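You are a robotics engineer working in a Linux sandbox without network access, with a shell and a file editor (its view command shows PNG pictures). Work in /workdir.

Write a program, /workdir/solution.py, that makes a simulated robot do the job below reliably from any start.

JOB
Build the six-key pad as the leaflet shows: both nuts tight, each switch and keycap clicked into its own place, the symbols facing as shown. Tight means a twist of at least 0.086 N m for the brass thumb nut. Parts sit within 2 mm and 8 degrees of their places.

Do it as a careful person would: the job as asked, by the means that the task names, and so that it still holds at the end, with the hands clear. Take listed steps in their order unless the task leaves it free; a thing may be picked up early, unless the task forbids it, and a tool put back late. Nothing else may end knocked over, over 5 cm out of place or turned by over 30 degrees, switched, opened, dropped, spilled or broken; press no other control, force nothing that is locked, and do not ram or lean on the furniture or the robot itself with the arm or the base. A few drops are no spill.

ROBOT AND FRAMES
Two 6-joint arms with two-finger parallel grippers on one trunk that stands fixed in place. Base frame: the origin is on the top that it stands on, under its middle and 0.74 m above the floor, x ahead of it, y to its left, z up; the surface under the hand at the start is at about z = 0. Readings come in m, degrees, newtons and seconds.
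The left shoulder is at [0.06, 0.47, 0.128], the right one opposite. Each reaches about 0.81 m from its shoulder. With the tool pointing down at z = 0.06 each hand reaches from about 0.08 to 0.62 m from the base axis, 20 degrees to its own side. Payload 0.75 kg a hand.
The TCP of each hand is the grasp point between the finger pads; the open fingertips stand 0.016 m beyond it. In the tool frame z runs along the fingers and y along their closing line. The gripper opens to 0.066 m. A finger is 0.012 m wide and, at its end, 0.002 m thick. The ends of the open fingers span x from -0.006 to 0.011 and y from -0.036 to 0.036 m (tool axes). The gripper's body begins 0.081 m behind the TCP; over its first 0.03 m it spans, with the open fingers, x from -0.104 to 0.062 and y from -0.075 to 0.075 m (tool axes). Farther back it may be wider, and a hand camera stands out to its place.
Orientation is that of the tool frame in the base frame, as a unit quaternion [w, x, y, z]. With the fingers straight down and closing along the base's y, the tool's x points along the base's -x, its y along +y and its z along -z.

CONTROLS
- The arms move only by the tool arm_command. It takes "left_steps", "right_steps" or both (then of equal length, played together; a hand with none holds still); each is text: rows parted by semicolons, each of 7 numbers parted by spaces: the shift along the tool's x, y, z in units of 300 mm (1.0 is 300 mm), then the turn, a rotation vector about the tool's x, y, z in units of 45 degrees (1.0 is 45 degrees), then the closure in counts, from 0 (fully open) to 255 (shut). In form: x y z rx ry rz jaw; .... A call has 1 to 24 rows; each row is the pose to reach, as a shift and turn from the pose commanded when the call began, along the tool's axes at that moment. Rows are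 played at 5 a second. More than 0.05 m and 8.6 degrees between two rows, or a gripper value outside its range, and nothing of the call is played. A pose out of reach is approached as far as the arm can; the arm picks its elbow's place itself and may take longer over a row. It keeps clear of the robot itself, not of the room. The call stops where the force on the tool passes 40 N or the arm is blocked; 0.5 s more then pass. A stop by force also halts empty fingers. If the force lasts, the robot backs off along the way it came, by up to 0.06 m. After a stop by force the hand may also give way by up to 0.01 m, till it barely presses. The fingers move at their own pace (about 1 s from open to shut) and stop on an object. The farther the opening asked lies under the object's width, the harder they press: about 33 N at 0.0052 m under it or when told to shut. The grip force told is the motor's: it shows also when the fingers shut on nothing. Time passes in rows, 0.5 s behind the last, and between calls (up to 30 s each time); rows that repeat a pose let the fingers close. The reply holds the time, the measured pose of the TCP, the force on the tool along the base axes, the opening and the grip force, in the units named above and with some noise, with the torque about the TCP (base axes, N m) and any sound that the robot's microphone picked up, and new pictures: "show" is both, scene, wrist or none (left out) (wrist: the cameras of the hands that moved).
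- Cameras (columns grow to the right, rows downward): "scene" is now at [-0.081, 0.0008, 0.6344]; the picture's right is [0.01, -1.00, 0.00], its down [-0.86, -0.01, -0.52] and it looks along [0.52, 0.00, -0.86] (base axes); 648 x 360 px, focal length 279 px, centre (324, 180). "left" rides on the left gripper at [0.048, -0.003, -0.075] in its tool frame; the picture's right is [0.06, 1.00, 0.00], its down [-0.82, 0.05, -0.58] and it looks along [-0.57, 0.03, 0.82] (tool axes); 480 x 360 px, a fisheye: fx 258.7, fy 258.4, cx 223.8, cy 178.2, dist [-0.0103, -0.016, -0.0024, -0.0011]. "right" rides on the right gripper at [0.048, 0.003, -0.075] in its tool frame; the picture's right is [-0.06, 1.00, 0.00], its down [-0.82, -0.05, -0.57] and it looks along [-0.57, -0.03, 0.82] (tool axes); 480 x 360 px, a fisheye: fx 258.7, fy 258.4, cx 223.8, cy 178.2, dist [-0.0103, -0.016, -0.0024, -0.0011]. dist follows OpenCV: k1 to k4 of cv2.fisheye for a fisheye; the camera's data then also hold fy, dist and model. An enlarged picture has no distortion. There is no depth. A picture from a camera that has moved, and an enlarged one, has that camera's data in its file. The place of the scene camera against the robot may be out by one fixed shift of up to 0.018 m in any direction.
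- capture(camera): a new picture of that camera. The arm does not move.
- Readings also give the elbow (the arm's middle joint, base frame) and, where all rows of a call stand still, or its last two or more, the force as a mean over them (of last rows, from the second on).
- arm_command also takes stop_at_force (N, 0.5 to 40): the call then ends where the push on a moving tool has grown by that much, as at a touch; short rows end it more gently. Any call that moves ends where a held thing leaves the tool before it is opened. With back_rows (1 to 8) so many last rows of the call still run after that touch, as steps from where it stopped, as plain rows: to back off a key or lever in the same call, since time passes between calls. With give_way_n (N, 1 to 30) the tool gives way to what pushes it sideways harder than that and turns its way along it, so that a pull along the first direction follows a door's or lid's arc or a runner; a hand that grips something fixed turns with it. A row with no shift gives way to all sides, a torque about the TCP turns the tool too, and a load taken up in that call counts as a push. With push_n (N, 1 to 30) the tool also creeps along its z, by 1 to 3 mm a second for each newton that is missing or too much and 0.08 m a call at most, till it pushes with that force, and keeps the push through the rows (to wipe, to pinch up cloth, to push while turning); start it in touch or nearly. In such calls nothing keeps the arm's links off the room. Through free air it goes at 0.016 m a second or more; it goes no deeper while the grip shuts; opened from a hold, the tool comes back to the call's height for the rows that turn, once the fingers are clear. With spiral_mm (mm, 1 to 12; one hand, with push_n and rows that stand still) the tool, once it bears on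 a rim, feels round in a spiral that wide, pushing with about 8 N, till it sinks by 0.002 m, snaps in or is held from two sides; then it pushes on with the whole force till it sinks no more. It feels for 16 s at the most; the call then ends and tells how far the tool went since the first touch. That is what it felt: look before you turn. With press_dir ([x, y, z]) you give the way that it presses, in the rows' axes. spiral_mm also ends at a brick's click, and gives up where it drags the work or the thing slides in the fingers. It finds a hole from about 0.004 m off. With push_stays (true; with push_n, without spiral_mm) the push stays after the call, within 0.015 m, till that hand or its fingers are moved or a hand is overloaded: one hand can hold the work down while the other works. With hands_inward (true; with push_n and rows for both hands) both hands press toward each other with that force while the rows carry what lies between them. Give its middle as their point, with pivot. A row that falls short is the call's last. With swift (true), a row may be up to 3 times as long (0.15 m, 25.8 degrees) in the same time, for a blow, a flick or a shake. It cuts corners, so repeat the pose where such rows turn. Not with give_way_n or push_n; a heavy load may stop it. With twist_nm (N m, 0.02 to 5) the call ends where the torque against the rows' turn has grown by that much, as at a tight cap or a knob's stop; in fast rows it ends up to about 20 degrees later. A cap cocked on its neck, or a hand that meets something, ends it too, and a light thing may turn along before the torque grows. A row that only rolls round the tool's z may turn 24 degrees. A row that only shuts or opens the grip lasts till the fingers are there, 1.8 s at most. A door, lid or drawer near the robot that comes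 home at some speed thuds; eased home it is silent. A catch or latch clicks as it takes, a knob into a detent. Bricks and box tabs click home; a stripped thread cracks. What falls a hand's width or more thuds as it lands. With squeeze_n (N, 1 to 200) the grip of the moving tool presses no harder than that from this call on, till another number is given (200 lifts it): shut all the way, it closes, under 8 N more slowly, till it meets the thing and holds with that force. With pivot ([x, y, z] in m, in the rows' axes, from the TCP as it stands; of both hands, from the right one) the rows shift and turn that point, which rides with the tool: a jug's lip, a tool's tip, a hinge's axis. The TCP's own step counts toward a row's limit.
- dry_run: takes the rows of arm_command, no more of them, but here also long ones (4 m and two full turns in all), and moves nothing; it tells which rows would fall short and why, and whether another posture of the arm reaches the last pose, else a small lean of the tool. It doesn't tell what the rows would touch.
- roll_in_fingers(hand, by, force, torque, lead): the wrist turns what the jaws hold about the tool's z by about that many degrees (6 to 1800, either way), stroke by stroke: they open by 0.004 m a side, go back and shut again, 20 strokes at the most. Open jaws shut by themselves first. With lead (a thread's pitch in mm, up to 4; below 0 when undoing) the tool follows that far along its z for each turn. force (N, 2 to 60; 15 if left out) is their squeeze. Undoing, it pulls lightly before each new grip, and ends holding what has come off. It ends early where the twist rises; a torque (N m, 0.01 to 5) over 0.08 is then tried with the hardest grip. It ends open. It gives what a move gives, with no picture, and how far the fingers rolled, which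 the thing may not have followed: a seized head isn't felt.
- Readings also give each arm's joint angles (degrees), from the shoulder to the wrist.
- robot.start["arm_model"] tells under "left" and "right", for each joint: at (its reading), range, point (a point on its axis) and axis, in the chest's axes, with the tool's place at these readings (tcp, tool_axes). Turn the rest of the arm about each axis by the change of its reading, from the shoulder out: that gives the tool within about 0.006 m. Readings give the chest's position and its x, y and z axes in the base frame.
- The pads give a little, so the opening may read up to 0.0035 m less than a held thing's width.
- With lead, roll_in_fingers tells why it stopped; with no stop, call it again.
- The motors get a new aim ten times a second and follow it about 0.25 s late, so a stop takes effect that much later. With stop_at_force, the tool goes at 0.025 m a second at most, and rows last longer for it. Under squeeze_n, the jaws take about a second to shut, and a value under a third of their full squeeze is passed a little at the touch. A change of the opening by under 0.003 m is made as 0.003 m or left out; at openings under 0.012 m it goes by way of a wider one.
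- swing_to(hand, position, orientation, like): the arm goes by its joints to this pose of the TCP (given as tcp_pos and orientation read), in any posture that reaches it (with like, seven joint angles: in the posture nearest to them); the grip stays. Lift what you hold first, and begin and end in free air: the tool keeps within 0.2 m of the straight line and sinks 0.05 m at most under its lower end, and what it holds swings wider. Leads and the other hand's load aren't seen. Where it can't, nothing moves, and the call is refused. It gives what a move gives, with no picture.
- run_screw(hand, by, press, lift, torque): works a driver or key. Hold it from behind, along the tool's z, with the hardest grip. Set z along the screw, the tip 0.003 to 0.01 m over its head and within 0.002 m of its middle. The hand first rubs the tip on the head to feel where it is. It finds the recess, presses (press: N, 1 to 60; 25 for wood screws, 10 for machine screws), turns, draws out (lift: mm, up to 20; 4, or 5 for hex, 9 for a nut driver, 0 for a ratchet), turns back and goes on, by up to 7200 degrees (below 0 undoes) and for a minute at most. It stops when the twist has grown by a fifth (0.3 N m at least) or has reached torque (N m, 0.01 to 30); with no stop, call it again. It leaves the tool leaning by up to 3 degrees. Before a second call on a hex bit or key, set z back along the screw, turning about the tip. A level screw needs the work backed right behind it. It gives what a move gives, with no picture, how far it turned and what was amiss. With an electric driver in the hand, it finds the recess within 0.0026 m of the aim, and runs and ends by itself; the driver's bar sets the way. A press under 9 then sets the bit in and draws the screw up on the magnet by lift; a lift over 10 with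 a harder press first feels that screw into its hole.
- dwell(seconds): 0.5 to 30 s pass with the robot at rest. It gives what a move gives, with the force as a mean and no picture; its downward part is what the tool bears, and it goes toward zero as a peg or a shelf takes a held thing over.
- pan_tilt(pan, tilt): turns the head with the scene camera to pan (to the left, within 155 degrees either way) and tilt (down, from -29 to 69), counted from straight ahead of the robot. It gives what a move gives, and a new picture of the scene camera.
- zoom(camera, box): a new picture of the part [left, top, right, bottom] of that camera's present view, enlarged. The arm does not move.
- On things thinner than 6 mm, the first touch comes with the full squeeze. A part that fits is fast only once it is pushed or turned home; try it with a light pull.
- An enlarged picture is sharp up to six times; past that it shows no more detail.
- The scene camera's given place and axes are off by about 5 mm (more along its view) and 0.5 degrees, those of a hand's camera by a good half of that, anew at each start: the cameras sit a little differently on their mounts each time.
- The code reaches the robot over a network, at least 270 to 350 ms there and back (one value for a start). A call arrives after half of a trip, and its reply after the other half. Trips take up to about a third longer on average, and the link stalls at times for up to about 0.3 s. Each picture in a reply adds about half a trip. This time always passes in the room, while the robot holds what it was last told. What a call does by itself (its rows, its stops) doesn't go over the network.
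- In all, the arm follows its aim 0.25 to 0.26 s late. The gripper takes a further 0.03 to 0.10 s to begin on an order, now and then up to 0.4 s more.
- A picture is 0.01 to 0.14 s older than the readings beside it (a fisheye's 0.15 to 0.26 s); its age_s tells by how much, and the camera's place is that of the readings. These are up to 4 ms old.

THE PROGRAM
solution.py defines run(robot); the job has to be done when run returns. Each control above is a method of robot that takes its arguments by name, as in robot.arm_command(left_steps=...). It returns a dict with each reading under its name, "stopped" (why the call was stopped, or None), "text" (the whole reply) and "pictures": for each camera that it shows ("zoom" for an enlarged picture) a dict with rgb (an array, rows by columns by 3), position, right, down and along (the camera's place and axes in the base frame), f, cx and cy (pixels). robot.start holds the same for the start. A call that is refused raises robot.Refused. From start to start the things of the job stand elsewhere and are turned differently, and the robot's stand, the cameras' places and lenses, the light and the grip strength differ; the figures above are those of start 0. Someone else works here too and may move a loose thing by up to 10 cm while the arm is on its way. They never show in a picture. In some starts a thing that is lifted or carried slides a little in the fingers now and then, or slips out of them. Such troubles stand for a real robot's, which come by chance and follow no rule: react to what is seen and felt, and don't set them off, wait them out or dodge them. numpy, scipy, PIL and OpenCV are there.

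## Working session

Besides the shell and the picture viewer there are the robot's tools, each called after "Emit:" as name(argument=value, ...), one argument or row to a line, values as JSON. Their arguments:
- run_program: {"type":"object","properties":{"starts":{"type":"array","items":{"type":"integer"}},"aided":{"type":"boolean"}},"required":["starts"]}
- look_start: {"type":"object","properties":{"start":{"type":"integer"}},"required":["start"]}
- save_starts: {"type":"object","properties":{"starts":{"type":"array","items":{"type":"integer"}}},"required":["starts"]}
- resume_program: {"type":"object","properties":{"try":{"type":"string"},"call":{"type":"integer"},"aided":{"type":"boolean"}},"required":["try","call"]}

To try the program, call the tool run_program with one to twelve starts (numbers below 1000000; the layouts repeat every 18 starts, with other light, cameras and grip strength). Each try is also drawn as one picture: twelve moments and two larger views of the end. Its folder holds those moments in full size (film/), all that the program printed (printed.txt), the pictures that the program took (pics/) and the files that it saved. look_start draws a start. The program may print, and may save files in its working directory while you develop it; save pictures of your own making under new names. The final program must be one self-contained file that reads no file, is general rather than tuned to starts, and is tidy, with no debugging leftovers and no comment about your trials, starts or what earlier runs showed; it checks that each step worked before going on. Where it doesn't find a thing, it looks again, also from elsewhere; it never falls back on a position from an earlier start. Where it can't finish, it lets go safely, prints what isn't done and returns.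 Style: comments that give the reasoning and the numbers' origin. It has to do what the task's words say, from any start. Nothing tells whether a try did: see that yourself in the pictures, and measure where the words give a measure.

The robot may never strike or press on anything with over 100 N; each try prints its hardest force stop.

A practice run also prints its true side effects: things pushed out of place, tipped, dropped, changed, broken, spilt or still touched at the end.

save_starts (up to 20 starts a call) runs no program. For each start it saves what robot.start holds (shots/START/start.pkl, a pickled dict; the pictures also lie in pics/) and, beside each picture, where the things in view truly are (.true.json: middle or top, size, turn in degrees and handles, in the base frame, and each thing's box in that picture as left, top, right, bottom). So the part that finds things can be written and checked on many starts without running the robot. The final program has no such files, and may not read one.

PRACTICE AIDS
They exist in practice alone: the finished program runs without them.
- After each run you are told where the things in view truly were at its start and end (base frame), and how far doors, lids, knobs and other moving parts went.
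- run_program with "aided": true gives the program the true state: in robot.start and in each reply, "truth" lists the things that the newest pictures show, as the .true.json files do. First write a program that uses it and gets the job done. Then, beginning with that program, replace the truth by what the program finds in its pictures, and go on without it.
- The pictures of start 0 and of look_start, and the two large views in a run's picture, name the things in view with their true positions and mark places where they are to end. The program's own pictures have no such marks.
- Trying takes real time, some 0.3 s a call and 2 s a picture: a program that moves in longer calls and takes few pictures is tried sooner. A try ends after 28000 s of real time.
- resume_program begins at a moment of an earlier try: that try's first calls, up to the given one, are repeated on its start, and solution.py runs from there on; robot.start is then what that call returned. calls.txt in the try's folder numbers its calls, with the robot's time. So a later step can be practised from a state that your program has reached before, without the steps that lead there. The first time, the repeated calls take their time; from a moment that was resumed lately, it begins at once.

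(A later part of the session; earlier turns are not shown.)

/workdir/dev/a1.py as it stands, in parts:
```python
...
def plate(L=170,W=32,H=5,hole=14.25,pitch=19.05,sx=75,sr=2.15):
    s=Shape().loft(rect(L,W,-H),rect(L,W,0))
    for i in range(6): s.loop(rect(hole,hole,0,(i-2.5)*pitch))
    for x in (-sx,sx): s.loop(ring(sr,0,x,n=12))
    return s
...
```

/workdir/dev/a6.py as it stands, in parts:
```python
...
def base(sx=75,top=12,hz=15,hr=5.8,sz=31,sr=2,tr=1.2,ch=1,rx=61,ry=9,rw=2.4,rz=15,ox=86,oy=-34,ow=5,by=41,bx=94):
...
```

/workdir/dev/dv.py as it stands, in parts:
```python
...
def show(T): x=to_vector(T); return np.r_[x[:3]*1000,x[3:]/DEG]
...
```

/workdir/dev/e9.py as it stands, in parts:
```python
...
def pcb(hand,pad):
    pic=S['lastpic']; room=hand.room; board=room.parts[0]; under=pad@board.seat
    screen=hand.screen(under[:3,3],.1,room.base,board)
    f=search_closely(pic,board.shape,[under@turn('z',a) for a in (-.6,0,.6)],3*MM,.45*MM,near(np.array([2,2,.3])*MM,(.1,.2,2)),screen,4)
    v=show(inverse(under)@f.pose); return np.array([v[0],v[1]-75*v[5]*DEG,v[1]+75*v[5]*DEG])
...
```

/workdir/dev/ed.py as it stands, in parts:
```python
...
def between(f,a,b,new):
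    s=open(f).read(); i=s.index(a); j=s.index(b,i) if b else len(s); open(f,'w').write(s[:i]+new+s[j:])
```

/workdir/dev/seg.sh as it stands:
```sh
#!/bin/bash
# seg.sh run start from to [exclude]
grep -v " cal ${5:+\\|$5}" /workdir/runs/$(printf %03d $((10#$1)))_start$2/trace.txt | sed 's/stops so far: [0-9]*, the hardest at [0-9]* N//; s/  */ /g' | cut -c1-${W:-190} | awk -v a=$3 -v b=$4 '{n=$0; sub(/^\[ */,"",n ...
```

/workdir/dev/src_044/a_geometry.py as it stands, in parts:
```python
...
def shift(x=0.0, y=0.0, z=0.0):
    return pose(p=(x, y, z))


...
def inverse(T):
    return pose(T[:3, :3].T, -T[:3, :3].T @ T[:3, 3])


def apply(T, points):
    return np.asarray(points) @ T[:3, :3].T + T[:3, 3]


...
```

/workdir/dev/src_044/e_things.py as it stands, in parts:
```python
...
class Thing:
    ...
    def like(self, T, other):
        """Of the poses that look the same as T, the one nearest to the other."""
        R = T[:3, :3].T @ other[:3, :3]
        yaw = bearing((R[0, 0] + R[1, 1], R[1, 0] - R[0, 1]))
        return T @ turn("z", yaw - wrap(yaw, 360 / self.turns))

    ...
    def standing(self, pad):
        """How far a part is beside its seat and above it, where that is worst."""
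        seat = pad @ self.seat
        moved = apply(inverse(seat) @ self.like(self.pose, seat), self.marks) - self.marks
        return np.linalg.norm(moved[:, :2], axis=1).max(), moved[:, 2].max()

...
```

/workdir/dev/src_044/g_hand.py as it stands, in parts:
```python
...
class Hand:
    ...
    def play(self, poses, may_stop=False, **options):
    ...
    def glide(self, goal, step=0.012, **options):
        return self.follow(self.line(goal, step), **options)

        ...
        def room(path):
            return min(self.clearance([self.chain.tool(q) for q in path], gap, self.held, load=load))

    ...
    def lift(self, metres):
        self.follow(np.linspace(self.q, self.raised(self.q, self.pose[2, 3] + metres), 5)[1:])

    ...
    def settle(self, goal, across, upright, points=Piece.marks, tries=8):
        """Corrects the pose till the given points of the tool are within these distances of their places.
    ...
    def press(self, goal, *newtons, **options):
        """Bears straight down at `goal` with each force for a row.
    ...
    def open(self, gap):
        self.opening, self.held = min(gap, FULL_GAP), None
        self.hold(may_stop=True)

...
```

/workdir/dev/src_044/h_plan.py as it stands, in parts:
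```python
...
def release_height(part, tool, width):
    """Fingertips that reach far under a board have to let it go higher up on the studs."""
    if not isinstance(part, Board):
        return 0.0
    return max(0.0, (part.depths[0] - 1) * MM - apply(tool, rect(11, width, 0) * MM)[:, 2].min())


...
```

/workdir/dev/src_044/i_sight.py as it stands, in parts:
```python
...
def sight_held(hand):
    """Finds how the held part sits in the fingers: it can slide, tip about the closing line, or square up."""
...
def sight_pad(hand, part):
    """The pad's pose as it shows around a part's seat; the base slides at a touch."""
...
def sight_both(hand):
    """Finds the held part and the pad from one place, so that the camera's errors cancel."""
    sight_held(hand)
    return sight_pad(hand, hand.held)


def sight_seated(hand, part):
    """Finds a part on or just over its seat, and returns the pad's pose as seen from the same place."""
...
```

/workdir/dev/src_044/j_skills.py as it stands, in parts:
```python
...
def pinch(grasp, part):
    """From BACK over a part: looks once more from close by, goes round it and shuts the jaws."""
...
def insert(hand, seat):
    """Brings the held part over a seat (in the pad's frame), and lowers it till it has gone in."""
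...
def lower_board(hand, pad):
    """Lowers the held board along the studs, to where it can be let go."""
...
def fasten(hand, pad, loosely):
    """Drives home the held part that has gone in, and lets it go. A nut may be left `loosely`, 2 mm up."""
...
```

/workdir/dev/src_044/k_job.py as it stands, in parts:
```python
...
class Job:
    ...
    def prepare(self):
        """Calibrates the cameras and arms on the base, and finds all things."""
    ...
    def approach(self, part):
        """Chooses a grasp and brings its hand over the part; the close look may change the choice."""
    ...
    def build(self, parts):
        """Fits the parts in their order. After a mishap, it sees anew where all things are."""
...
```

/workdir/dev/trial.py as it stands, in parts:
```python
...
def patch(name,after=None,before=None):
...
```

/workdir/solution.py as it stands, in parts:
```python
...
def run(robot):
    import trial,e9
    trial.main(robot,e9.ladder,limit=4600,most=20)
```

Emit:
resume_program(
  try="044_start202",
  call=185,
  aided=true,
)

```text
start 202: the program ran to its end; ended at 765 s after 371 calls; force stops 0; side effects: wj pad plate is still touched; picture: runs/053_start202/film.png
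truly, at the start (base frame, m): keypad base middle [0.145, -0.07, 0.016], turned -84.0 degrees; keypad circuit board middle [0.367, 0.205, 0.016], turned -90.0 degrees; switch plate middle [0.295, -0.283, 0.003], turned -91.0 degrees; brass thumb nut middle [0.273, -0.014, 0.006], turned -109.0 degrees; brass thumb nut middle [0.325, 0.061, 0.006], turned -45.0 degrees; red key switch middle [0.067, 0.182, 0.008], turned -17.0 degrees; yellow key switch middle [0.136, 0.131, 0.008], turned -140.0 degrees; blue key switch middle [0.13, 0.083, 0.008], turned 107.0 degrees; brown key switch middle [0.125, 0.293, 0.008], turned 137.0 degrees; green key switch middle [0.439, 0.126, 0.008], turned -42.0 degrees; purple key switch middle [0.205, 0.295, 0.008], turned 146.0 degrees; white keycap middle [0.319, -0.415, 0.006], turned 166.0 degrees; teal keycap middle [0.229, -0.202, 0.006], turned 166.0 degrees; grey keycap middle [0.039, -0.273, 0.006], turned 150.0 degrees; orange keycap middle [0.242, -0.329, 0.006], turned -53.0 degrees; black keycap middle [0.414, -0.141, 0.006], turned 118.0 degrees
truly, at the end (base frame, m): keypad base middle [0.145, -0.073, 0.016], turned -84.0 degrees; keypad circuit board middle [0.154, -0.071, 0.021], turned -84.0 degrees; switch plate middle [0.146, -0.073, 0.034], turned -84.0 degrees; brass thumb nut middle [0.273, -0.014, 0.006], turned -109.0 degrees; brass thumb nut middle [0.325, 0.061, 0.006], turned -45.0 degrees; red key switch middle [0.067, 0.182, 0.008], turned -17.0 degrees; yellow key switch middle [0.136, 0.131, 0.008], turned -140.0 degrees; blue key switch middle [0.13, 0.083, 0.008], turned 107.0 degrees; brown key switch middle [0.125, 0.293, 0.008], turned 137.0 degrees; green key switch middle [0.439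, 0.126, 0.008], turned -42.0 degrees; purple key switch middle [0.205, 0.295, 0.008], turned 146.0 degrees; teal keycap middle [0.229, -0.202, 0.006], turned 166.0 degrees; grey keycap middle [0.039, -0.273, 0.006], turned 150.0 degrees; orange keycap middle [0.242, -0.329, 0.006], turned -53.0 degrees; black keycap middle [0.414, -0.141, 0.006], turned 118.0 degrees; pink keycap middle [0.343, -0.161, 0.006], turned 128.0 degrees
[-0.85 -0.07 -0.52]
sim 764 s, real 666 s, cpu 37 s, calls 370
```

```bash
cd /workdir; cat runs/053_start202/stress.txt | sed 's/  */ /g'
```

```text
0 (0, 0) step 1.0 start [ 0. 0.01 -0.01] landed [ 0.08 -0.43 5.18 0.14] slip [-0.02 -0.03] base [-0.09 0.12] pcb [-0.86 -0.26 0.21] up [-0.05 0.02] jump [-0.14 0.7 ]
1 (0, 0) step 1.0 start [ 0.02 -0.1 -0.19] landed [0.2 0.01 4.83 0.23] slip [-0.05 -0.02] base [-0.22 0.01] pcb [-0.76 -0.25 0.2 ] up [0.01 0.03] jump [ 0.01 -0.04]
2 (0, 0) step 1.0 start [-0.03 -0.28 -0.08] landed [ 0.04 -0.27 4.57 -0.03] slip [-0.01 0.02] base [-0.59 0.23] pcb [-0.73 -0.34 0.27] up [-0.13 0.12] jump [ 0.04 -0.06]
3 (0.0, -0.3) step 1.0 start [ 0.01 -0.56 0.01] landed [0.01 0.05 4.36 0.17] slip [-0. 0.08] base [-0.06 0.44] pcb [-0.93 -0.34 0.27] up [ 0.17 -0.06] jump [-0.17 0.05]
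4 (0.3, 0.0) step 1.0 start [ 0.1 -0.07 -0.15] landed [-0.45 -0.13 5.23 -0.01] slip [-0.02 -0.11] base [-0.09 0.38] pcb [-0.62 -0.33 0.28] up [ 0.13 -0.07] jump [-0.13 0.08]
5 (-0.3, 0.0) step 1.0 start [-0.27 0.14 0.06] landed [0.01 0.27 5.2 0.07] slip [ 0.01 -0.14] base [-0.65 -0.06] pcb [-0.76 -0.17 0.24] up [ 0.1 -0.03] jump [ 0.06 -0.01]
6 (0.0, 0.3) step 1.0 start [-0.07 0.39 -0.1 ] landed [ 0.25 0.38 5.31 -0.01] slip [0.02 0.13] base [-0.93 -0.06] pcb [-0.73 -0.1 0.18] up [-0.27 0.08] jump [ 0.34 -0.14]
7 (0.0, -0.6) step 1.0 start [ 0.01 -0.49 -0.01] landed [ 0.39 0.08 5.74 -0.01] slip [0.02 0.01] base [-1. 0.55] pcb [-0.62 -0.32 0.31] up [-0.08 0.08] jump [-0.14 0.05]
8 (0.6, 0.0) step 1.0 start [ 0.49 -0.07 -0.03] landed [ 0.41 -0. 4.61 -0.09] slip [ 0.01 -0.24] base [-0.91 0.37] pcb [-0.62 -0.22 0.28] up [ 0.07 -0.01] jump [ 0.03 -0.02]
9 (-0.6, 0.0) step 1.0 start [-0.58 -0.12 -0.06] landed [-0.37 -0.27 5.43 -0.1 ] slip [0. 0.3] base [-0.63 0.12] pcb [-0.67 -0.19 0.23] up [-0.09 0.05] jump [ 0.12 -0.1 ]
10 (0.0, 0.6) step 1.0 start [-0.16 0.65 -0.06] landed [0.16 0.31 5.65 0.03] slip [ 0. -0.16] base [-0.95 0.23] pcb [-0.83 -0.24 0.3 ] up [ 0.1 -0.01] jump [-0.15 0.07]
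11 (0.0, -0.9) step 1.0 start [ 0.17 -0.76 0.11] landed [ 0.34 -0.52 5.24 0.06] slip [0. 0.06] base [-0.55 0.03] pcb [-0.69 -0.3 0.33] up [-0.04 -0. ] jump [-0.03 0.04]
12 (0.9, 0.0) step 1.0 start [ 0.73 -0.11 -0.03] landed [ 0.17 -0.15 5.3 0.09] slip [ 0. -0.71] base [-0.6 0.07] pcb [-0.84 -0.23 0.29] up [ 0.16 -0.08] jump [-0.09 0.04]
13 (-0.9, 0.0) step 1.0 start [-0.57 -0.03 -0.07] landed [-0.55 0.01 4.69 -0.03] slip [-0.01 0.03] base [-0.52 0.15] pcb [-0.75 -0.11 -0.49] up [ 0.13 -0.78] jump [-0. -0.01]
14 (0.0, 0.9) step 1.0 start [ 0. 0.91 -0.05] landed [-0.82 0.99 6.16 -0.37] slip [0.2 2.91] base [-0.71 0.03] pcb [-0.91 0.42 0.27] up [ 0.1 -0.04] jump [0.43 0.81]
15 (0.0, -1.2) step 1.0 start [ 0.13 -1.03 0.19] landed [ 0.22 -0.39 4.58 0.17] slip [-0. 0.16] base [-0.45 0.05] pcb [-0.77 0.45 0.27] up [ 0.07 -0.03] jump [-0.04 0.02]
16 (1.2, 0.0) step 1.0 start [ 1.24 0.06 -0.2 ] landed [ 0.97 0.03 10.45 0.01] slip [ 0.03 -0.28] base [-0.34 0.12] pcb [-0.98 0.29 0.34] up [-0.08 -0. ] jump [-0.08 0.08]
17 (-1.2, 0.0) step 1.0 start [-1.16 -0.02 -0.11] landed [-0.59 0.57 5.44 -0.02] slip [ 0.02 -0.23] base [-0.87 0.04] pcb [-0.8 0.26 0.36] up [ 0.14 -0.07] jump [-0.17 0.08]
18 (0.0, 1.2) step 1.0 start [-0.03 1.47 0.13] landed [-0.31 1.61 10.39 0.16] slip [ 0.14 -0.41] base [-0.7 -0.02] pcb [-1.04 0.46 0.25] up [-0.03 -0.02] jump [ 0.24 -0.08]
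```

```bash
cd /workdir
python - <<'E'
import sys; sys.path.insert(0,'dev')
from ed import *
between('src/j_skills.py','def lower_board','def line_up','''def lower_board(hand, pad):
    """Lowers the held board along the studs to where it can be let go, and centres it on them.

    It has about 0.8 mm of play. Left leaning on a stud, it would take each knock that the stud gets, and might jam.
    """
    board = hand.held
    release = release_height(board, inverse(hand.grasp), hand.gap) + 0.6 * MM

    def over(height):
        return shift(z=height) @ pad @ board.seat @ inverse(hand.grasp)

    hand.glide(over(release + MM), 2 * MM)
    if release < 1.1 * MM:      # a board can hang on a stud
        hand.press(over(0), 2, 5, 5)
    hand.glide(over(release))
    for spare in (0.35, 0.4, 0.5, 0.6):
        pad = sight_both(hand)
        aside, height = board.standing(pad)
        if aside < spare * MM and height < release + 1.5 * MM:
            return
        hand.settle(over(release), 0.3 * MM, 0.5 * MM, apply(hand.grasp, board.marks))


''')
E
cat >> dev/e9.py <<'E'
def ends(part,pad):
    v=show(inverse(pad@part.seat)@part.like(part.pose,pad@part.seat)); return np.array([v[0],v[1]-75*v[5]*DEG,v[1]+75*v[5]*DEG])
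def seats(robot):
    job=k_job.Job(robot); job.prepare(); board,plate=job.room.parts[:2]; out=open('stress.txt','w')
    def done(r,hand,pad):
        if hand.held is board: S['held']=ends(board,hand.room.base.pose); S['hand']=hand
    patch('lower_board',done)
    job.build([board])
    for i in range(5):
        hand=S['hand']; pad=j_skills.sight_pad(hand,board); print('held',S['held'],'left',pcb(hand,pad),file=out,flush=True)
        if i==4: break
        board.mounted=False; board.pose=pad@board.seat
        g=job.approach(board); j_skills.pinch(g,board); g.hand.lift(.025); j_skills.sight_held(g.hand)
        pad=j_skills.insert(g.hand,board.seat); j_skills.fasten(g.hand,pad,False); j_skills.sight_seated(g.hand,board); board.mounted=True
    def both(r,hand):
        if hand.held is plate: print('plate',ends(plate,r),'h %.1f'%(plate.standing(r)[1]*1e3),'pcb',pcb(hand,r),file=out,flush=True)
    patch('sight_both',both)
    job.build([plate])
E
sed -i 's/e9.ladder/e9.seats/' solution.py
```

```text
(no output)
```

Emit:
run_program(
  starts=[202,105,203,136,212,213],
  aided=true,
)

```text
start 202: the program ran to its end; ended at 671 s after 482 calls; force stops 0; side effects: none; picture: runs/054_start202/film.png
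truly, at the start (base frame, m): keypad base middle [0.145, -0.07, 0.016], turned -84.0 degrees; keypad circuit board middle [0.367, 0.205, 0.016], turned -90.0 degrees; switch plate middle [0.295, -0.283, 0.003], turned -91.0 degrees; brass thumb nut middle [0.273, -0.014, 0.006], turned -109.0 degrees; brass thumb nut middle [0.325, 0.061, 0.006], turned -45.0 degrees; red key switch middle [0.067, 0.182, 0.008], turned -17.0 degrees; yellow key switch middle [0.136, 0.131, 0.008], turned -140.0 degrees; blue key switch middle [0.13, 0.083, 0.008], turned 107.0 degrees; brown key switch middle [0.125, 0.293, 0.008], turned 137.0 degrees; green key switch middle [0.439, 0.126, 0.008], turned -42.0 degrees; purple key switch middle [0.205, 0.295, 0.008], turned 146.0 degrees; white keycap middle [0.319, -0.415, 0.006], turned 166.0 degrees; teal keycap middle [0.229, -0.202, 0.006], turned 166.0 degrees; grey keycap middle [0.039, -0.273, 0.006], turned 150.0 degrees; orange keycap middle [0.242, -0.329, 0.006], turned -53.0 degrees; black keycap middle [0.414, -0.141, 0.006], turned 118.0 degrees
truly, at the end (base frame, m): keypad base middle [0.145, -0.071, 0.016], turned -84.0 degrees; keypad circuit board middle [0.157, -0.07, 0.021], turned -84.0 degrees; switch plate middle [0.145, -0.072, 0.023], turned -84.0 degrees; brass thumb nut middle [0.273, -0.014, 0.006], turned -109.0 degrees; brass thumb nut middle [0.325, 0.061, 0.006], turned -45.0 degrees; red key switch middle [0.067, 0.182, 0.008], turned -17.0 degrees; yellow key switch middle [0.136, 0.131, 0.008], turned -140.0 degrees; blue key switch middle [0.13, 0.083, 0.008], turned 107.0 degrees; brown key switch middle [0.125, 0.293, 0.008], turned 137.0 degrees; green key switch middle [0.439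, 0.126, 0.008], turned -42.0 degrees; purple key switch middle [0.205, 0.295, 0.008], turned 146.0 degrees; teal keycap middle [0.229, -0.202, 0.006], turned 166.0 degrees; grey keycap middle [0.039, -0.273, 0.006], turned 150.0 degrees; orange keycap middle [0.242, -0.329, 0.006], turned -53.0 degrees; black keycap middle [0.414, -0.141, 0.006], turned 118.0 degrees; pink keycap middle [0.343, -0.161, 0.006], turned 128.0 degrees
sim 669 s, real 762 s, cpu 80 s, calls 481

start 105: the program ran to its end; ended at 681 s after 511 calls; force stops 0; side effects: none; picture: runs/054_start105/film.png
truly, at the start (base frame, m): keypad base middle [0.265, 0.011, 0.016], turned -88.0 degrees; keypad circuit board middle [0.36, 0.226, 0.016], turned -91.0 degrees; switch plate middle [0.348, -0.218, 0.017], turned -89.0 degrees; brass thumb nut middle [0.435, -0.025, 0.006], turned 0.0 degrees; brass thumb nut middle [0.355, -0.023, 0.006], turned 155.0 degrees; red key switch middle [0.169, 0.346, 0.008], turned -101.0 degrees; yellow key switch middle [0.19, 0.146, 0.008], turned -99.0 degrees; blue key switch middle [0.341, 0.387, 0.008], turned 75.0 degrees; brown key switch middle [0.179, -0.024, 0.008], turned 49.0 degrees; green key switch middle [0.371, 0.08, 0.008], turned 54.0 degrees; purple key switch middle [0.416, 0.201, 0.008], turned -38.0 degrees; white keycap middle [0.225, -0.154, 0.006], turned 2.0 degrees; teal keycap middle [0.17, -0.273, 0.006], turned -116.0 degrees; grey keycap middle [0.207, -0.227, 0.006], turned -130.0 degrees; orange keycap middle [0.388, -0.095, 0.006], turned -50.0 degrees; black keycap middle [0.132, 0.075, 0.006], turned 134.0 degrees
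truly, at the end (base frame, m): keypad base middle [0.264, 0.012, 0.016], turned -88.0 degrees; keypad circuit board middle [0.273, 0.012, 0.021], turned -88.0 degrees; switch plate middle [0.264, 0.011, 0.023], turned -88.0 degrees; brass thumb nut middle [0.435, -0.025, 0.006], turned 0.0 degrees; brass thumb nut middle [0.355, -0.023, 0.006], turned 155.0 degrees; red key switch middle [0.169, 0.346, 0.008], turned -101.0 degrees; yellow key switch middle [0.19, 0.146, 0.008], turned -99.0 degrees; blue key switch middle [0.341, 0.387, 0.008], turned 75.0 degrees; brown key switch middle [0.179, -0.024, 0.008], turned 49.0 degrees; green key switch middle [0.371, 0.08, 0.008], turned 54.0 degrees; purple key switch middle [0.416, 0.201, 0.008], turned -38.0 degrees; white keycap middle [0.225, -0.154, 0.006], turned 2.0 degrees; teal keycap middle [0.17, -0.273, 0.006], turned -116.0 degrees; grey keycap middle [0.207, -0.227, 0.006], turned -130.0 degrees; orange keycap middle [0.388, -0.095, 0.006], turned -50.0 degrees; black keycap middle [0.132, 0.075, 0.006], turned 134.0 degrees
sim 679 s, real 755 s, cpu 79 s, calls 510

start 203: the program ran to its end; ended at 636 s after 462 calls; force stops 0; side effects: none; picture: runs/054_start203/film.png
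truly, at the start (base frame, m): keypad base middle [0.193, -0.103, 0.016], turned 78.0 degrees; keypad circuit board middle [0.305, 0.072, 0.014], turned -88.0 degrees; switch plate middle [0.27, -0.358, 0.01], turned -95.0 degrees; brass thumb nut middle [0.365, -0.364, 0.006], turned -49.0 degrees; brass thumb nut middle [0.393, -0.114, 0.006], turned 65.0 degrees; red key switch middle [0.044, -0.064, 0.008], turned -175.0 degrees; yellow key switch middle [0.125, 0.254, 0.008], turned 11.0 degrees; blue key switch middle [0.247, 0.26, 0.008], turned -157.0 degrees; brown key switch middle [0.09, 0.08, 0.008], turned -118.0 degrees; green key switch middle [0.398, 0.127, 0.008], turned -128.0 degrees; purple key switch middle [0.401, 0.029, 0.008], turned -90.0 degrees; white keycap middle [0.034, -0.144, 0.006], turned -179.0 degrees; teal keycap middle [0.089, 0.013, 0.006], turned -73.0 degrees; grey keycap middle [0.254, -0.231, 0.006], turned -100.0 degrees; orange keycap middle [0.077, -0.156, 0.006], turned -31.0 degrees; black keycap middle [0.354, -0.085, 0.006], turned -163.0 degrees
truly, at the end (base frame, m): keypad base middle [0.191, -0.107, 0.016], turned 78.0 degrees; keypad circuit board middle [0.183, -0.106, 0.021], turned 78.0 degrees; switch plate middle [0.191, -0.107, 0.023], turned 78.0 degrees; brass thumb nut middle [0.365, -0.364, 0.006], turned -49.0 degrees; brass thumb nut middle [0.393, -0.114, 0.006], turned 65.0 degrees; red key switch middle [0.044, -0.064, 0.008], turned -175.0 degrees; yellow key switch middle [0.125, 0.254, 0.008], turned 11.0 degrees; blue key switch middle [0.247, 0.26, 0.008], turned -157.0 degrees; brown key switch middle [0.09, 0.08, 0.008], turned -118.0 degrees; green key switch middle [0.398, 0.127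, 0.008], turned -128.0 degrees; purple key switch middle [0.401, 0.029, 0.008], turned -90.0 degrees; white keycap middle [0.034, -0.144, 0.006], turned -179.0 degrees; teal keycap middle [0.089, 0.013, 0.006], turned -73.0 degrees; grey keycap middle [0.254, -0.231, 0.006], turned -100.0 degrees; orange keycap middle [0.077, -0.156, 0.006], turned -31.0 degrees; black keycap middle [0.354, -0.085, 0.006], turned -163.0 degrees
sim 634 s, real 702 s, cpu 77 s, calls 461

start 136: the program ran to its end; ended at 620 s after 469 calls; force stops 0; side effects: none; picture: runs/054_start136/film.png
truly, at the start (base frame, m): keypad base middle [0.308, 0.095, 0.016], turned -90.0 degrees; keypad circuit board middle [0.367, 0.305, 0.016], turned -90.0 degrees; switch plate middle [0.402, -0.097, 0.003], turned -85.0 degrees; brass thumb nut middle [0.384, 0.106, 0.006], turned 49.0 degrees; brass thumb nut middle [0.419, 0.19, 0.006], turned -56.0 degrees; red key switch middle [0.119, 0.34, 0.008], turned 75.0 degrees; yellow key switch middle [0.305, 0.261, 0.008], turned -94.0 degrees; blue key switch middle [0.224, 0.023, 0.008], turned -158.0 degrees; brown key switch middle [0.101, 0.073, 0.008], turned 113.0 degrees; green key switch middle [0.039, 0.155, 0.008], turned -86.0 degrees; purple key switch middle [0.179, 0.414, 0.008], turned 82.0 degrees; white keycap middle [0.322, -0.048, 0.006], turned 170.0 degrees; teal keycap middle [0.269, -0.132, 0.006], turned 174.0 degrees; grey keycap middle [0.361, -0.284, 0.006], turned -32.0 degrees; orange keycap middle [0.042, -0.145, 0.006], turned 21.0 degrees; black keycap middle [0.178, -0.117, 0.006], turned -114.0 degrees
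truly, at the end (base frame, m): keypad base middle [0.306, 0.097, 0.016], turned -90.0 degrees; keypad circuit board middle [0.316, 0.097, 0.021], turned -90.0 degrees; switch plate middle [0.306, 0.097, 0.023], turned -90.0 degrees; brass thumb nut middle [0.384, 0.106, 0.006], turned 49.0 degrees; brass thumb nut middle [0.419, 0.19, 0.006], turned -56.0 degrees; red key switch middle [0.119, 0.34, 0.008], turned 75.0 degrees; yellow key switch middle [0.305, 0.261, 0.008], turned -94.0 degrees; blue key switch middle [0.224, 0.023, 0.008], turned -158.0 degrees; brown key switch middle [0.101, 0.073, 0.008], turned 113.0 degrees; green key switch middle [0.039, 0.155, 0.008], turned -86.0 degrees; purple key switch middle [0.179, 0.414, 0.008], turned 82.0 degrees; white keycap middle [0.322, -0.048, 0.006], turned 170.0 degrees; teal keycap middle [0.269, -0.132, 0.006], turned 174.0 degrees; grey keycap middle [0.361, -0.284, 0.006], turned -32.0 degrees; orange keycap middle [0.042, -0.145, 0.006], turned 21.0 degrees; black keycap middle [0.178, -0.117, 0.006], turned -114.0 degrees
sim 618 s, real 678 s, cpu 69 s, calls 468

start 212: the program ran to its end; ended at 708 s after 504 calls; force stops 0; side effects: none; picture: runs/054_start212/film.png
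truly, at the start (base frame, m): keypad base middle [0.28, -0.069, 0.016], turned 4.0 degrees; keypad circuit board middle [0.362, 0.144, 0.016], turned -95.0 degrees; switch plate middle [0.39, -0.278, 0.013], turned -102.0 degrees; brass thumb nut middle [0.41, -0.086, 0.006], turned 136.0 degrees; brass thumb nut middle [0.199, -0.162, 0.006], turned 96.0 degrees; red key switch middle [0.113, 0.166, 0.008], turned -47.0 degrees; yellow key switch middle [0.199, 0.271, 0.008], turned 149.0 degrees; blue key switch middle [0.11, 0.079, 0.008], turned -88.0 degrees; brown key switch middle [0.11, 0.016, 0.008], turned -169.0 degrees; green key switch middle [0.465, 0.297, 0.008], turned -88.0 degrees; purple key switch middle [0.251, 0.088, 0.008], turned -7.0 degrees; white keycap middle [0.119, -0.242, 0.006], turned 161.0 degrees; teal keycap middle [0.166, 0.006, 0.006], turned 81.0 degrees; grey keycap middle [0.422, 0.063, 0.006], turned -16.0 degrees; orange keycap middle [0.277, -0.383, 0.006], turned 79.0 degrees; black keycap middle [0.269, -0.306, 0.006], turned -56.0 degrees
truly, at the end (base frame, m): keypad base middle [0.28, -0.07, 0.016], turned 4.0 degrees; keypad circuit board middle [0.28, -0.061, 0.021], turned 3.0 degrees; switch plate middle [0.281, -0.07, 0.023], turned 3.0 degrees; brass thumb nut middle [0.41, -0.086, 0.006], turned 136.0 degrees; brass thumb nut middle [0.199, -0.162, 0.006], turned 96.0 degrees; red key switch middle [0.113, 0.166, 0.008], turned -47.0 degrees; yellow key switch middle [0.199, 0.271, 0.008], turned 149.0 degrees; blue key switch middle [0.11, 0.079, 0.008], turned -88.0 degrees; brown key switch middle [0.11, 0.016, 0.008], turned -169.0 degrees; green key switch middle [0.465, 0.297, 0.008], turned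 -88.0 degrees; purple key switch middle [0.251, 0.088, 0.008], turned -7.0 degrees; white keycap middle [0.119, -0.242, 0.006], turned 161.0 degrees; teal keycap middle [0.166, 0.006, 0.006], turned 81.0 degrees; grey keycap middle [0.422, 0.063, 0.006], turned -16.0 degrees; orange keycap middle [0.277, -0.383, 0.006], turned 79.0 degrees; black keycap middle [0.269, -0.306, 0.006], turned -56.0 degrees
251s The circuit board: a straight move leaves the arm's reach.
sim 706 s, real 806 s, cpu 85 s, calls 503

start 213: the program ran to its end; ended at 624 s after 486 calls; force stops 0; side effects: none; picture: runs/054_start213/film.png
truly, at the start (base frame, m): keypad base middle [0.265, 0.011, 0.016], turned -88.0 degrees; keypad circuit board middle [0.36, 0.226, 0.016], turned -91.0 degrees; switch plate middle [0.348, -0.218, 0.017], turned -89.0 degrees; brass thumb nut middle [0.435, -0.025, 0.006], turned 0.0 degrees; brass thumb nut middle [0.355, -0.023, 0.006], turned 155.0 degrees; red key switch middle [0.169, 0.346, 0.008], turned -101.0 degrees; yellow key switch middle [0.19, 0.146, 0.008], turned -99.0 degrees; blue key switch middle [0.341, 0.387, 0.008], turned 75.0 degrees; brown key switch middle [0.179, -0.024, 0.008], turned 49.0 degrees; green key switch middle [0.371, 0.08, 0.008], turned 54.0 degrees; purple key switch middle [0.416, 0.201, 0.008], turned -38.0 degrees; white keycap middle [0.225, -0.154, 0.006], turned 2.0 degrees; teal keycap middle [0.17, -0.273, 0.006], turned -116.0 degrees; grey keycap middle [0.207, -0.227, 0.006], turned -130.0 degrees; orange keycap middle [0.388, -0.095, 0.006], turned -50.0 degrees; black keycap middle [0.132, 0.075, 0.006], turned 134.0 degrees
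truly, at the end (base frame, m): keypad base middle [0.264, 0.013, 0.016], turned -88.0 degrees; keypad circuit board middle [0.273, 0.014, 0.021], turned -88.0 degrees; switch plate middle [0.264, 0.012, 0.023], turned -88.0 degrees; brass thumb nut middle [0.435, -0.025, 0.006], turned 0.0 degrees; brass thumb nut middle [0.355, -0.023, 0.006], turned 155.0 degrees; red key switch middle [0.169, 0.346, 0.008], turned -101.0 degrees; yellow key switch middle [0.19, 0.146, 0.008], turned -99.0 degrees; blue key switch middle [0.341, 0.387, 0.008], turned 75.0 degrees; brown key switch middle [0.179, -0.024, 0.008], turned 49.0 degrees; green key switch middle [0.371, 0.08, 0.008], turned 54.0 degrees; purple key switch middle [0.416, 0.201, 0.008], turned -38.0 degrees; white keycap middle [0.225, -0.154, 0.006], turned 2.0 degrees; teal keycap middle [0.17, -0.273, 0.006], turned -116.0 degrees; grey keycap middle [0.207, -0.227, 0.006], turned -130.0 degrees; orange keycap middle [0.388, -0.095, 0.006], turned -50.0 degrees; black keycap middle [0.132, 0.075, 0.006], turned 134.0 degrees
sim 622 s, real 722 s, cpu 80 s, calls 485
```

```bash
cd /workdir; for d in runs/054_start*; do echo "== $d"; cat $d/stress.txt | sed 's/  */ /g'; done
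```

```text
== runs/054_start105
held [-0.03 0.2 0. ] left [ 0.38 -0.03 -0.21]
held [-0.19 -0.29 -0.33] left [ 0.16 -0.41 -0.52]
held [ 0.25 0.29 -0.18] left [ 0.57 0.31 -0.22]
held [ 0.01 -0.15 -0.04] left [ 0.21 -0.23 -0.28]
held [0.12 0.35 0.26] left [0.23 0.16 0.05]
plate [ 1.03 -2.43 -2.25] h 22.1 pcb [-0.17 0.07 0.13]
plate [ 0.97 -1.21 -0.96] h 14.7 pcb [-0.15 0.01 0.15]
plate [-0.45 0.24 0.12] h 5.5 pcb [-0.41 0.05 0.11]
plate [-0.08 -0.1 -0.13] h 1.5 pcb [-0.52 0.13 0.01]
== runs/054_start136
held [-0.2 0.08 0.02] left [0.83 0.41 0.23]
held [-0.08 0.04 -0.24] left [ 0.33 0.07 -0.16]
held [-0.27 0.28 0.08] left [0.14 0.21 0.02]
held [-0.25 -0.03 -0.26] left [-0.08 -0.42 -0.51]
held [0.12 0.28 0.27] left [0.46 0.21 0.15]
plate [ 0.11 -2.59 -1.77] h 22.0 pcb [ 0.18 -0.03 0.19]
plate [ 0.08 -1.57 -0.68] h 15.1 pcb [0.28 0.5 0.01]
plate [ 0.39 -0.35 -0.25] h 5.1 pcb [-2.24 -2.18 -2.16]
plate [0.02 0.18 0.14] h 0.5 pcb [0.16 0.12 0.15]
== runs/054_start202
held [ 0.02 -0.28 -0.19] left [-0.14 -0.44 -0.4 ]
held [-0.22 0.01 -0.25] left [-0.23 0.13 -0.37]
held [-0.33 0.21 0.1 ] left [-0.85 0.48 0.5 ]
held [ 0.03 -0.2 0.03] left [-0.84 0.3 0.49]
held [-0.23 0.23 -0.24] left [-0.93 0.59 0.26]
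plate [-0.12 -1.08 -1.43] h 22.0 pcb [-0.41 0.53 0.39]
plate [-0.1 1.02 0.48] h 14.1 pcb [-0.42 0.73 0.3 ]
plate [ 0.02 -0.35 -0.01] h 5.4 pcb [-0.63 1.56 3.47]
plate [-0.08 -0.02 -0.41] h 1.0 pcb [-0.59 3.19 2.94]
plate [ 0.01 -0.55 -0.01] h 0.6 pcb [-0.61 3.12 2.95]
plate [-0.34 0.15 0.03] h 1.2 pcb [-0.53 3.2 2.91]
== runs/054_start203
held [ 0.03 -0.03 0.13] left [ 0.08 -0.21 -0.07]
held [0.11 0.24 0.34] left [0.06 0.31 0.16]
held [ 0.27 -0.04 0.03] left [0.21 0. 0.06]
held [0. 0.21 0.21] left [0.16 0.2 0.05]
held [ 0.01 -0.17 0.06] left [ 0.31 -0.19 -0.06]
plate [-1.25 -1.14 -0.68] h 22.6 pcb [-0.86 -0.12 -2.14]
plate [-0.96 -1.1 -0.84] h 13.9 pcb [-1.05 -0.02 -2.26]
plate [-0.1 -0.52 -0.41] h 5.5 pcb [-0.82 -0.02 -1.05]
plate [ 0.52 -0.17 0.24] h 4.4 pcb [-0.7 -0.22 -0.28]
plate [ 0.06 -0.09 -0.25] h 4.4 pcb [-0.73 -0.13 -0.64]
== runs/054_start212
held [ 0.02 -0.13 0.07] left [-0.09 0.01 0.19]
held [ 0.1 -0.26 -0.17] left [ 0.1 -0.27 -0.18]
held [-0.22 0.01 -0.09] left [-0.37 0.27 0.13]
held [ 0.01 -0.22 -0.29] left [ 0.06 -0.6 -0.54]
held [ 0.25 -0.05 0.14] left [ 0.04 -0.63 -0.43]
plate [-2.39 -0.48 -0.21] h 21.0 pcb [-0.71 -0.61 -0.64]
plate [-0.44 -1.1 -0.35] h 13.5 pcb [-0.72 -0.73 -0.61]
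plate [-0.86 -0.72 -0.85] h 4.9 pcb [-0.78 -0.63 -0.67]
plate [0.15 0.51 0.38] h 1.0 pcb [-0.03 0.5 0.44]
plate [-0. 0.15 -0.13] h 1.2 pcb [-0.2 0.13 -0.11]
== runs/054_start213
held [-0.08 0.31 -0.01] left [ 0.52 0.04 -0.31]
held [ 0.1 -0.2 0.13] left [ 0.73 -0.22 0.09]
held [-0.19 0.22 0.18] left [0.31 0.12 0.12]
held [-0.3 -0.1 -0. ] left [ 0.14 -0.19 -0.21]
held [-0.27 0.06 -0.07] left [ 0.03 0.03 -0.25]
plate [-0.29 -2.81 -2.75] h 22.2 pcb [-0.64 0.01 -0.3 ]
plate [-0.25 -0.66 -0.86] h 14.2 pcb [-0.85 0.08 -0.3 ]
plate [ 0.38 -0.57 -0.64] h 5.5 pcb [-0.78 0.02 -0.28]
plate [ 0.33 -0.51 -0.45] h 0.6 pcb [-0.74 -0.01 -0.31]
plate [-0.34 0.46 0.42] h 0.8 pcb [-0.99 -0.02 -0.3 ]
plate [0.21 0.07 0.03] h 0.0 pcb [-0.89 -0.04 -0.13]
```

```bash
cd /workdir; W=170 dev/seg.sh 54 202 425 482 | grep -v again; echo; W=170 dev/seg.sh 54 212 95 160 | grep -v "again\|held\| pad"
```

```text
[ 425 601.4] pad ov87 0.99/211 [ 0.04 0.18 0.19 -0.02 0.01 0.02]
[ 425 601.4] both [-0.12 -1.25 21.86 -0.66 0.03 -0.13] aside 1.43 h 22.00 F[0.4, 1.4, 1.8] Tz0.01 gap31.6
[ 428 606.0] held ov88 0.99/407 [ 0.01 0.02 -0.04 -0.15 -0.02 -0.01] gap 31.6 
[ 429 606.0] pad ov89 0.99/205 [ 0.13 -0.04 0.29 -0.02 0. 0.1 ]
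[ 429 606.0] both [-0.1 0.75 14.12 0.01 0.01 -0.21] aside 1.03 h 14.13 F[1.1, 0.9, 1.4] Tz-0.04 gap31.6
[ 441 622.5] settle [ 0.16 -0.1 0.1 0.01 0.04 0.12]
[ 444 626.1] held ov90 0.99/408 [-0.01 -0.03 0.04 -0.24 0.02 -0. ] gap 31.6 
[ 445 626.1] pad ov91 0.99/216 [ 0.51 0.04 0.28 -0.02 -0. -0.15]
[ 445 626.1] both [ 0.02 -0.18 5.2 -0.26 -0.1 0.13] aside 0.35 h 5.37 F[0.4, 1.7, 1.5] Tz0.04 gap31.6
[ 447 630.9] press (2, 5, 5) F[-0.2, -0.6, 6.5] Tz-0.02 gap31.6 [ 0.26 -0.04 -0.52]
[ 450 633.3] held ov92 0.99/408 [-0.03 0. -0.01 -0.2 0.3 0. ] gap 31.6 
[ 451 633.3] pad ov93 0.99/221 [ 0.34 -0.31 -0.23 -0.03 0.02 0.01]
[ 451 633.3] both [-0.08 -0.22 0.81 -0.37 0.12 -0.15] aside 0.42 h 1.02 F[1.6, 3.2, -3.0] Tz0.02 gap31.6
[ 457 642.6] settle [ 0.05 0.15 -0.12 0.03 0.04 -0.21]
[ 458 642.6] held ov94 0.99/405 [ 0.01 -0. 0. 0.06 0.02 0.01] gap 31.6 
[ 459 642.6] pad ov95 0.99/224 [ 0.06 0.15 -0.1 -0.02 0.01 0.01]
[ 459 642.6] both [ 0.01 -0.28 0.6 0.08 -0.01 0.21] aside 0.55 h 0.63 F[-0.1, 0.9, 0.0] Tz0.00 gap31.6
[ 473 661.5] settle [-0.45 -0.26 -0.53 0.01 -0.04 0.04]
[ 474 661.5] held ov96 1.00/405 [-0.01 0. -0.01 0.15 0.1 0.01] gap 31.6 
[ 475 661.5] pad ov97 1.00/223 [-0.11 0.18 -0. -0.03 0.01 0.01]
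[ 475 661.5] both [-0.34 0.09 1.02 0.17 0.14 -0.04] aside 0.38 h 1.23 F[-0.5, 1.6, 0.6] Tz0.01 gap31.6
[ 480 668.9] pad ov98 0.98/253 [ 0.23 -0.08 -0.17 -0.03 0. -0.08]
[ 481 668.9] seated switch plate ov99 1.00/379 [ 0.12 -0.04 -0.64 -0.18 -0.09 -0.09] aside 0.20 h -0.50 [(' base', [0.145, -0.071, 0.016], -84.0, 0), ('board', [0.157, -0

[ 103 181.1] settle [ 0.07 -0.17 0.21 0.01 -0.04 0.05]
[ 104 182.8] closed F[2.8, -1.9, 0.3] Tz-0.01 gap33.1
[ 109 193.9] travel left [233.5 -43.38 41.71] [ 69. 43. 56. 6. 82. -20.]
[ 112 195.3] LOW ov5 0.54/80
[ 112 195.3] both [-1.02 3.16 22.95 0.41 -0.02 -0.16] aside 3.53 h 23.02 F[-0.8, 1.1, 2.1] Tz-0.03 gap33.1
[ 116 200.3] LOW ov7 0.59/113
[ 116 200.3] both [-0.38 -3.71 15.47 0.38 0.85 -0.85] aside 4.84 h 16.64 F[-1.8, 8.3, 0.3] Tz-0.05 gap33.1
[ 124 212.7] settle [ 0.31 -0.01 0.23 0.2 0.19 -0.02]
[ 128 216.2] both [ 0.95 -0.91 12.74 -13.12 -1.54 1.63] aside 3.56 h 16.31 F[-2.6, 6.8, 2.5] Tz-0.03 gap33.1
[ 132 221.6] both [-0.43 1.13 9.84 4.2 0.56 0.35] aside 1.69 h 11.14 F[2.7, -6.2, 1.1] Tz-0.05 gap33.1
[ 151 246.9] settle [-0.51 0.67 -2.54 -0.03 -0.24 -0.04]
[ 155 250.9] both [ 0.36 0.36 10.58 -13.83 -1.48 0.9 ] aside 2.04 h 14.27 F[0.9, -3.8, 3.2] Tz0.10 gap33.1
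[ 155 250.9] PRINT The circuit board: a straight move leaves the arm's reach.
[ 155 250.9] free hands
[ 159 257.1] spot [290. 20. 1.8] 0.0
[ 160 262.6] travel left [247.5 47.99 24.31] [ 67. 44. 60. -1. 97. -27.]
```

```bash
cd /workdir; for d in runs/044_start2*; do echo "== $d"; grep -h "again.*None\|PRINT\|LEAD" $d/trace.txt | cut -c1-150 | head -6; done
```

```text
== runs/044_start200
[1566 2409.3] PRINT The pad is built.
== runs/044_start201
[  95  175.6] PRINT The circuit board: stopped in row 1 (left hand): the held thing left the tool; the commanded pose is now the measured one.
[ 106  183.2]   again circuit board None
[1533 2346.5] PRINT The pad is built.
== runs/044_start202
[ 765 1197.6] PRINT The red switch: it is not home.
[ 833 1287.5] PRINT The red switch: it is not home.
[ 898 1390.1] PRINT The red switch: it is not home.
[ 912 1400.7]   LEAD changed red switch [142. -22.  33.] 32 true [([0.141, -0.023, 0.03], 3)]
[ 969 1510.7] PRINT The red switch: it does not show at its seat.
[1038 1619.1] PRINT The red switch: it is not home.
== runs/044_start203
[1651 2526.2] PRINT The pad is built.
== runs/044_start204
[1539 2333.3] PRINT The pad is built.
== runs/044_start205
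[ 115  199.5] PRINT The circuit board: stopped in row 4 (left hand): the held thing left the tool; the commanded pose is now the measured one.
[ 129  207.3]   again stand None
[ 129  207.3]   again circuit board None
[ 145  242.8] PRINT The circuit board: stopped in row 4 (left hand): the held thing left the tool; the commanded pose is now the measured one.
[ 160  253.2]   again circuit board None
[1641 2428.2] PRINT The pad is built.
== runs/044_start206
[ 848 1364.9] PRINT The blue switch: stopped in row 3 (left hand): the held thing left the tool; the commanded pose is now the measured one.
[ 862 1372.3]   again blue switch None
[ 862 1372.3]   LEAD changed blue switch [453. 279.   8.] 32 true [([0.451, 0.282, 0.009], 32)]
[1623 2501.1] PRINT The pad is built.
== runs/044_start207
[ 103  166.0] PRINT The circuit board: stopped in row 8 (left hand): the held thing left the tool; the commanded pose is now the measured one.
[ 117  172.9]   again circuit board None
[1276 1900.8] PRINT The purple switch: stopped in row 4 (left hand): the held thing left the tool; the commanded pose is now the measured one.
[1291 1912.0]   again purple switch None
[1291 1912.0]   LEAD changed purple switch [208. 135.   8.] 101 true [([0.201, 0.135, 0.008], 101)]
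[1825 2692.1] PRINT The pad is built.
== runs/044_start208
[1776 2622.9] PRINT The pad is built.
== runs/044_start209
[1615 2589.0] PRINT The pad is built.
== runs/044_start210
[1818 2675.1] PRINT The pad is built.
== runs/044_start211
[1586 2495.6] PRINT The pad is built.
```

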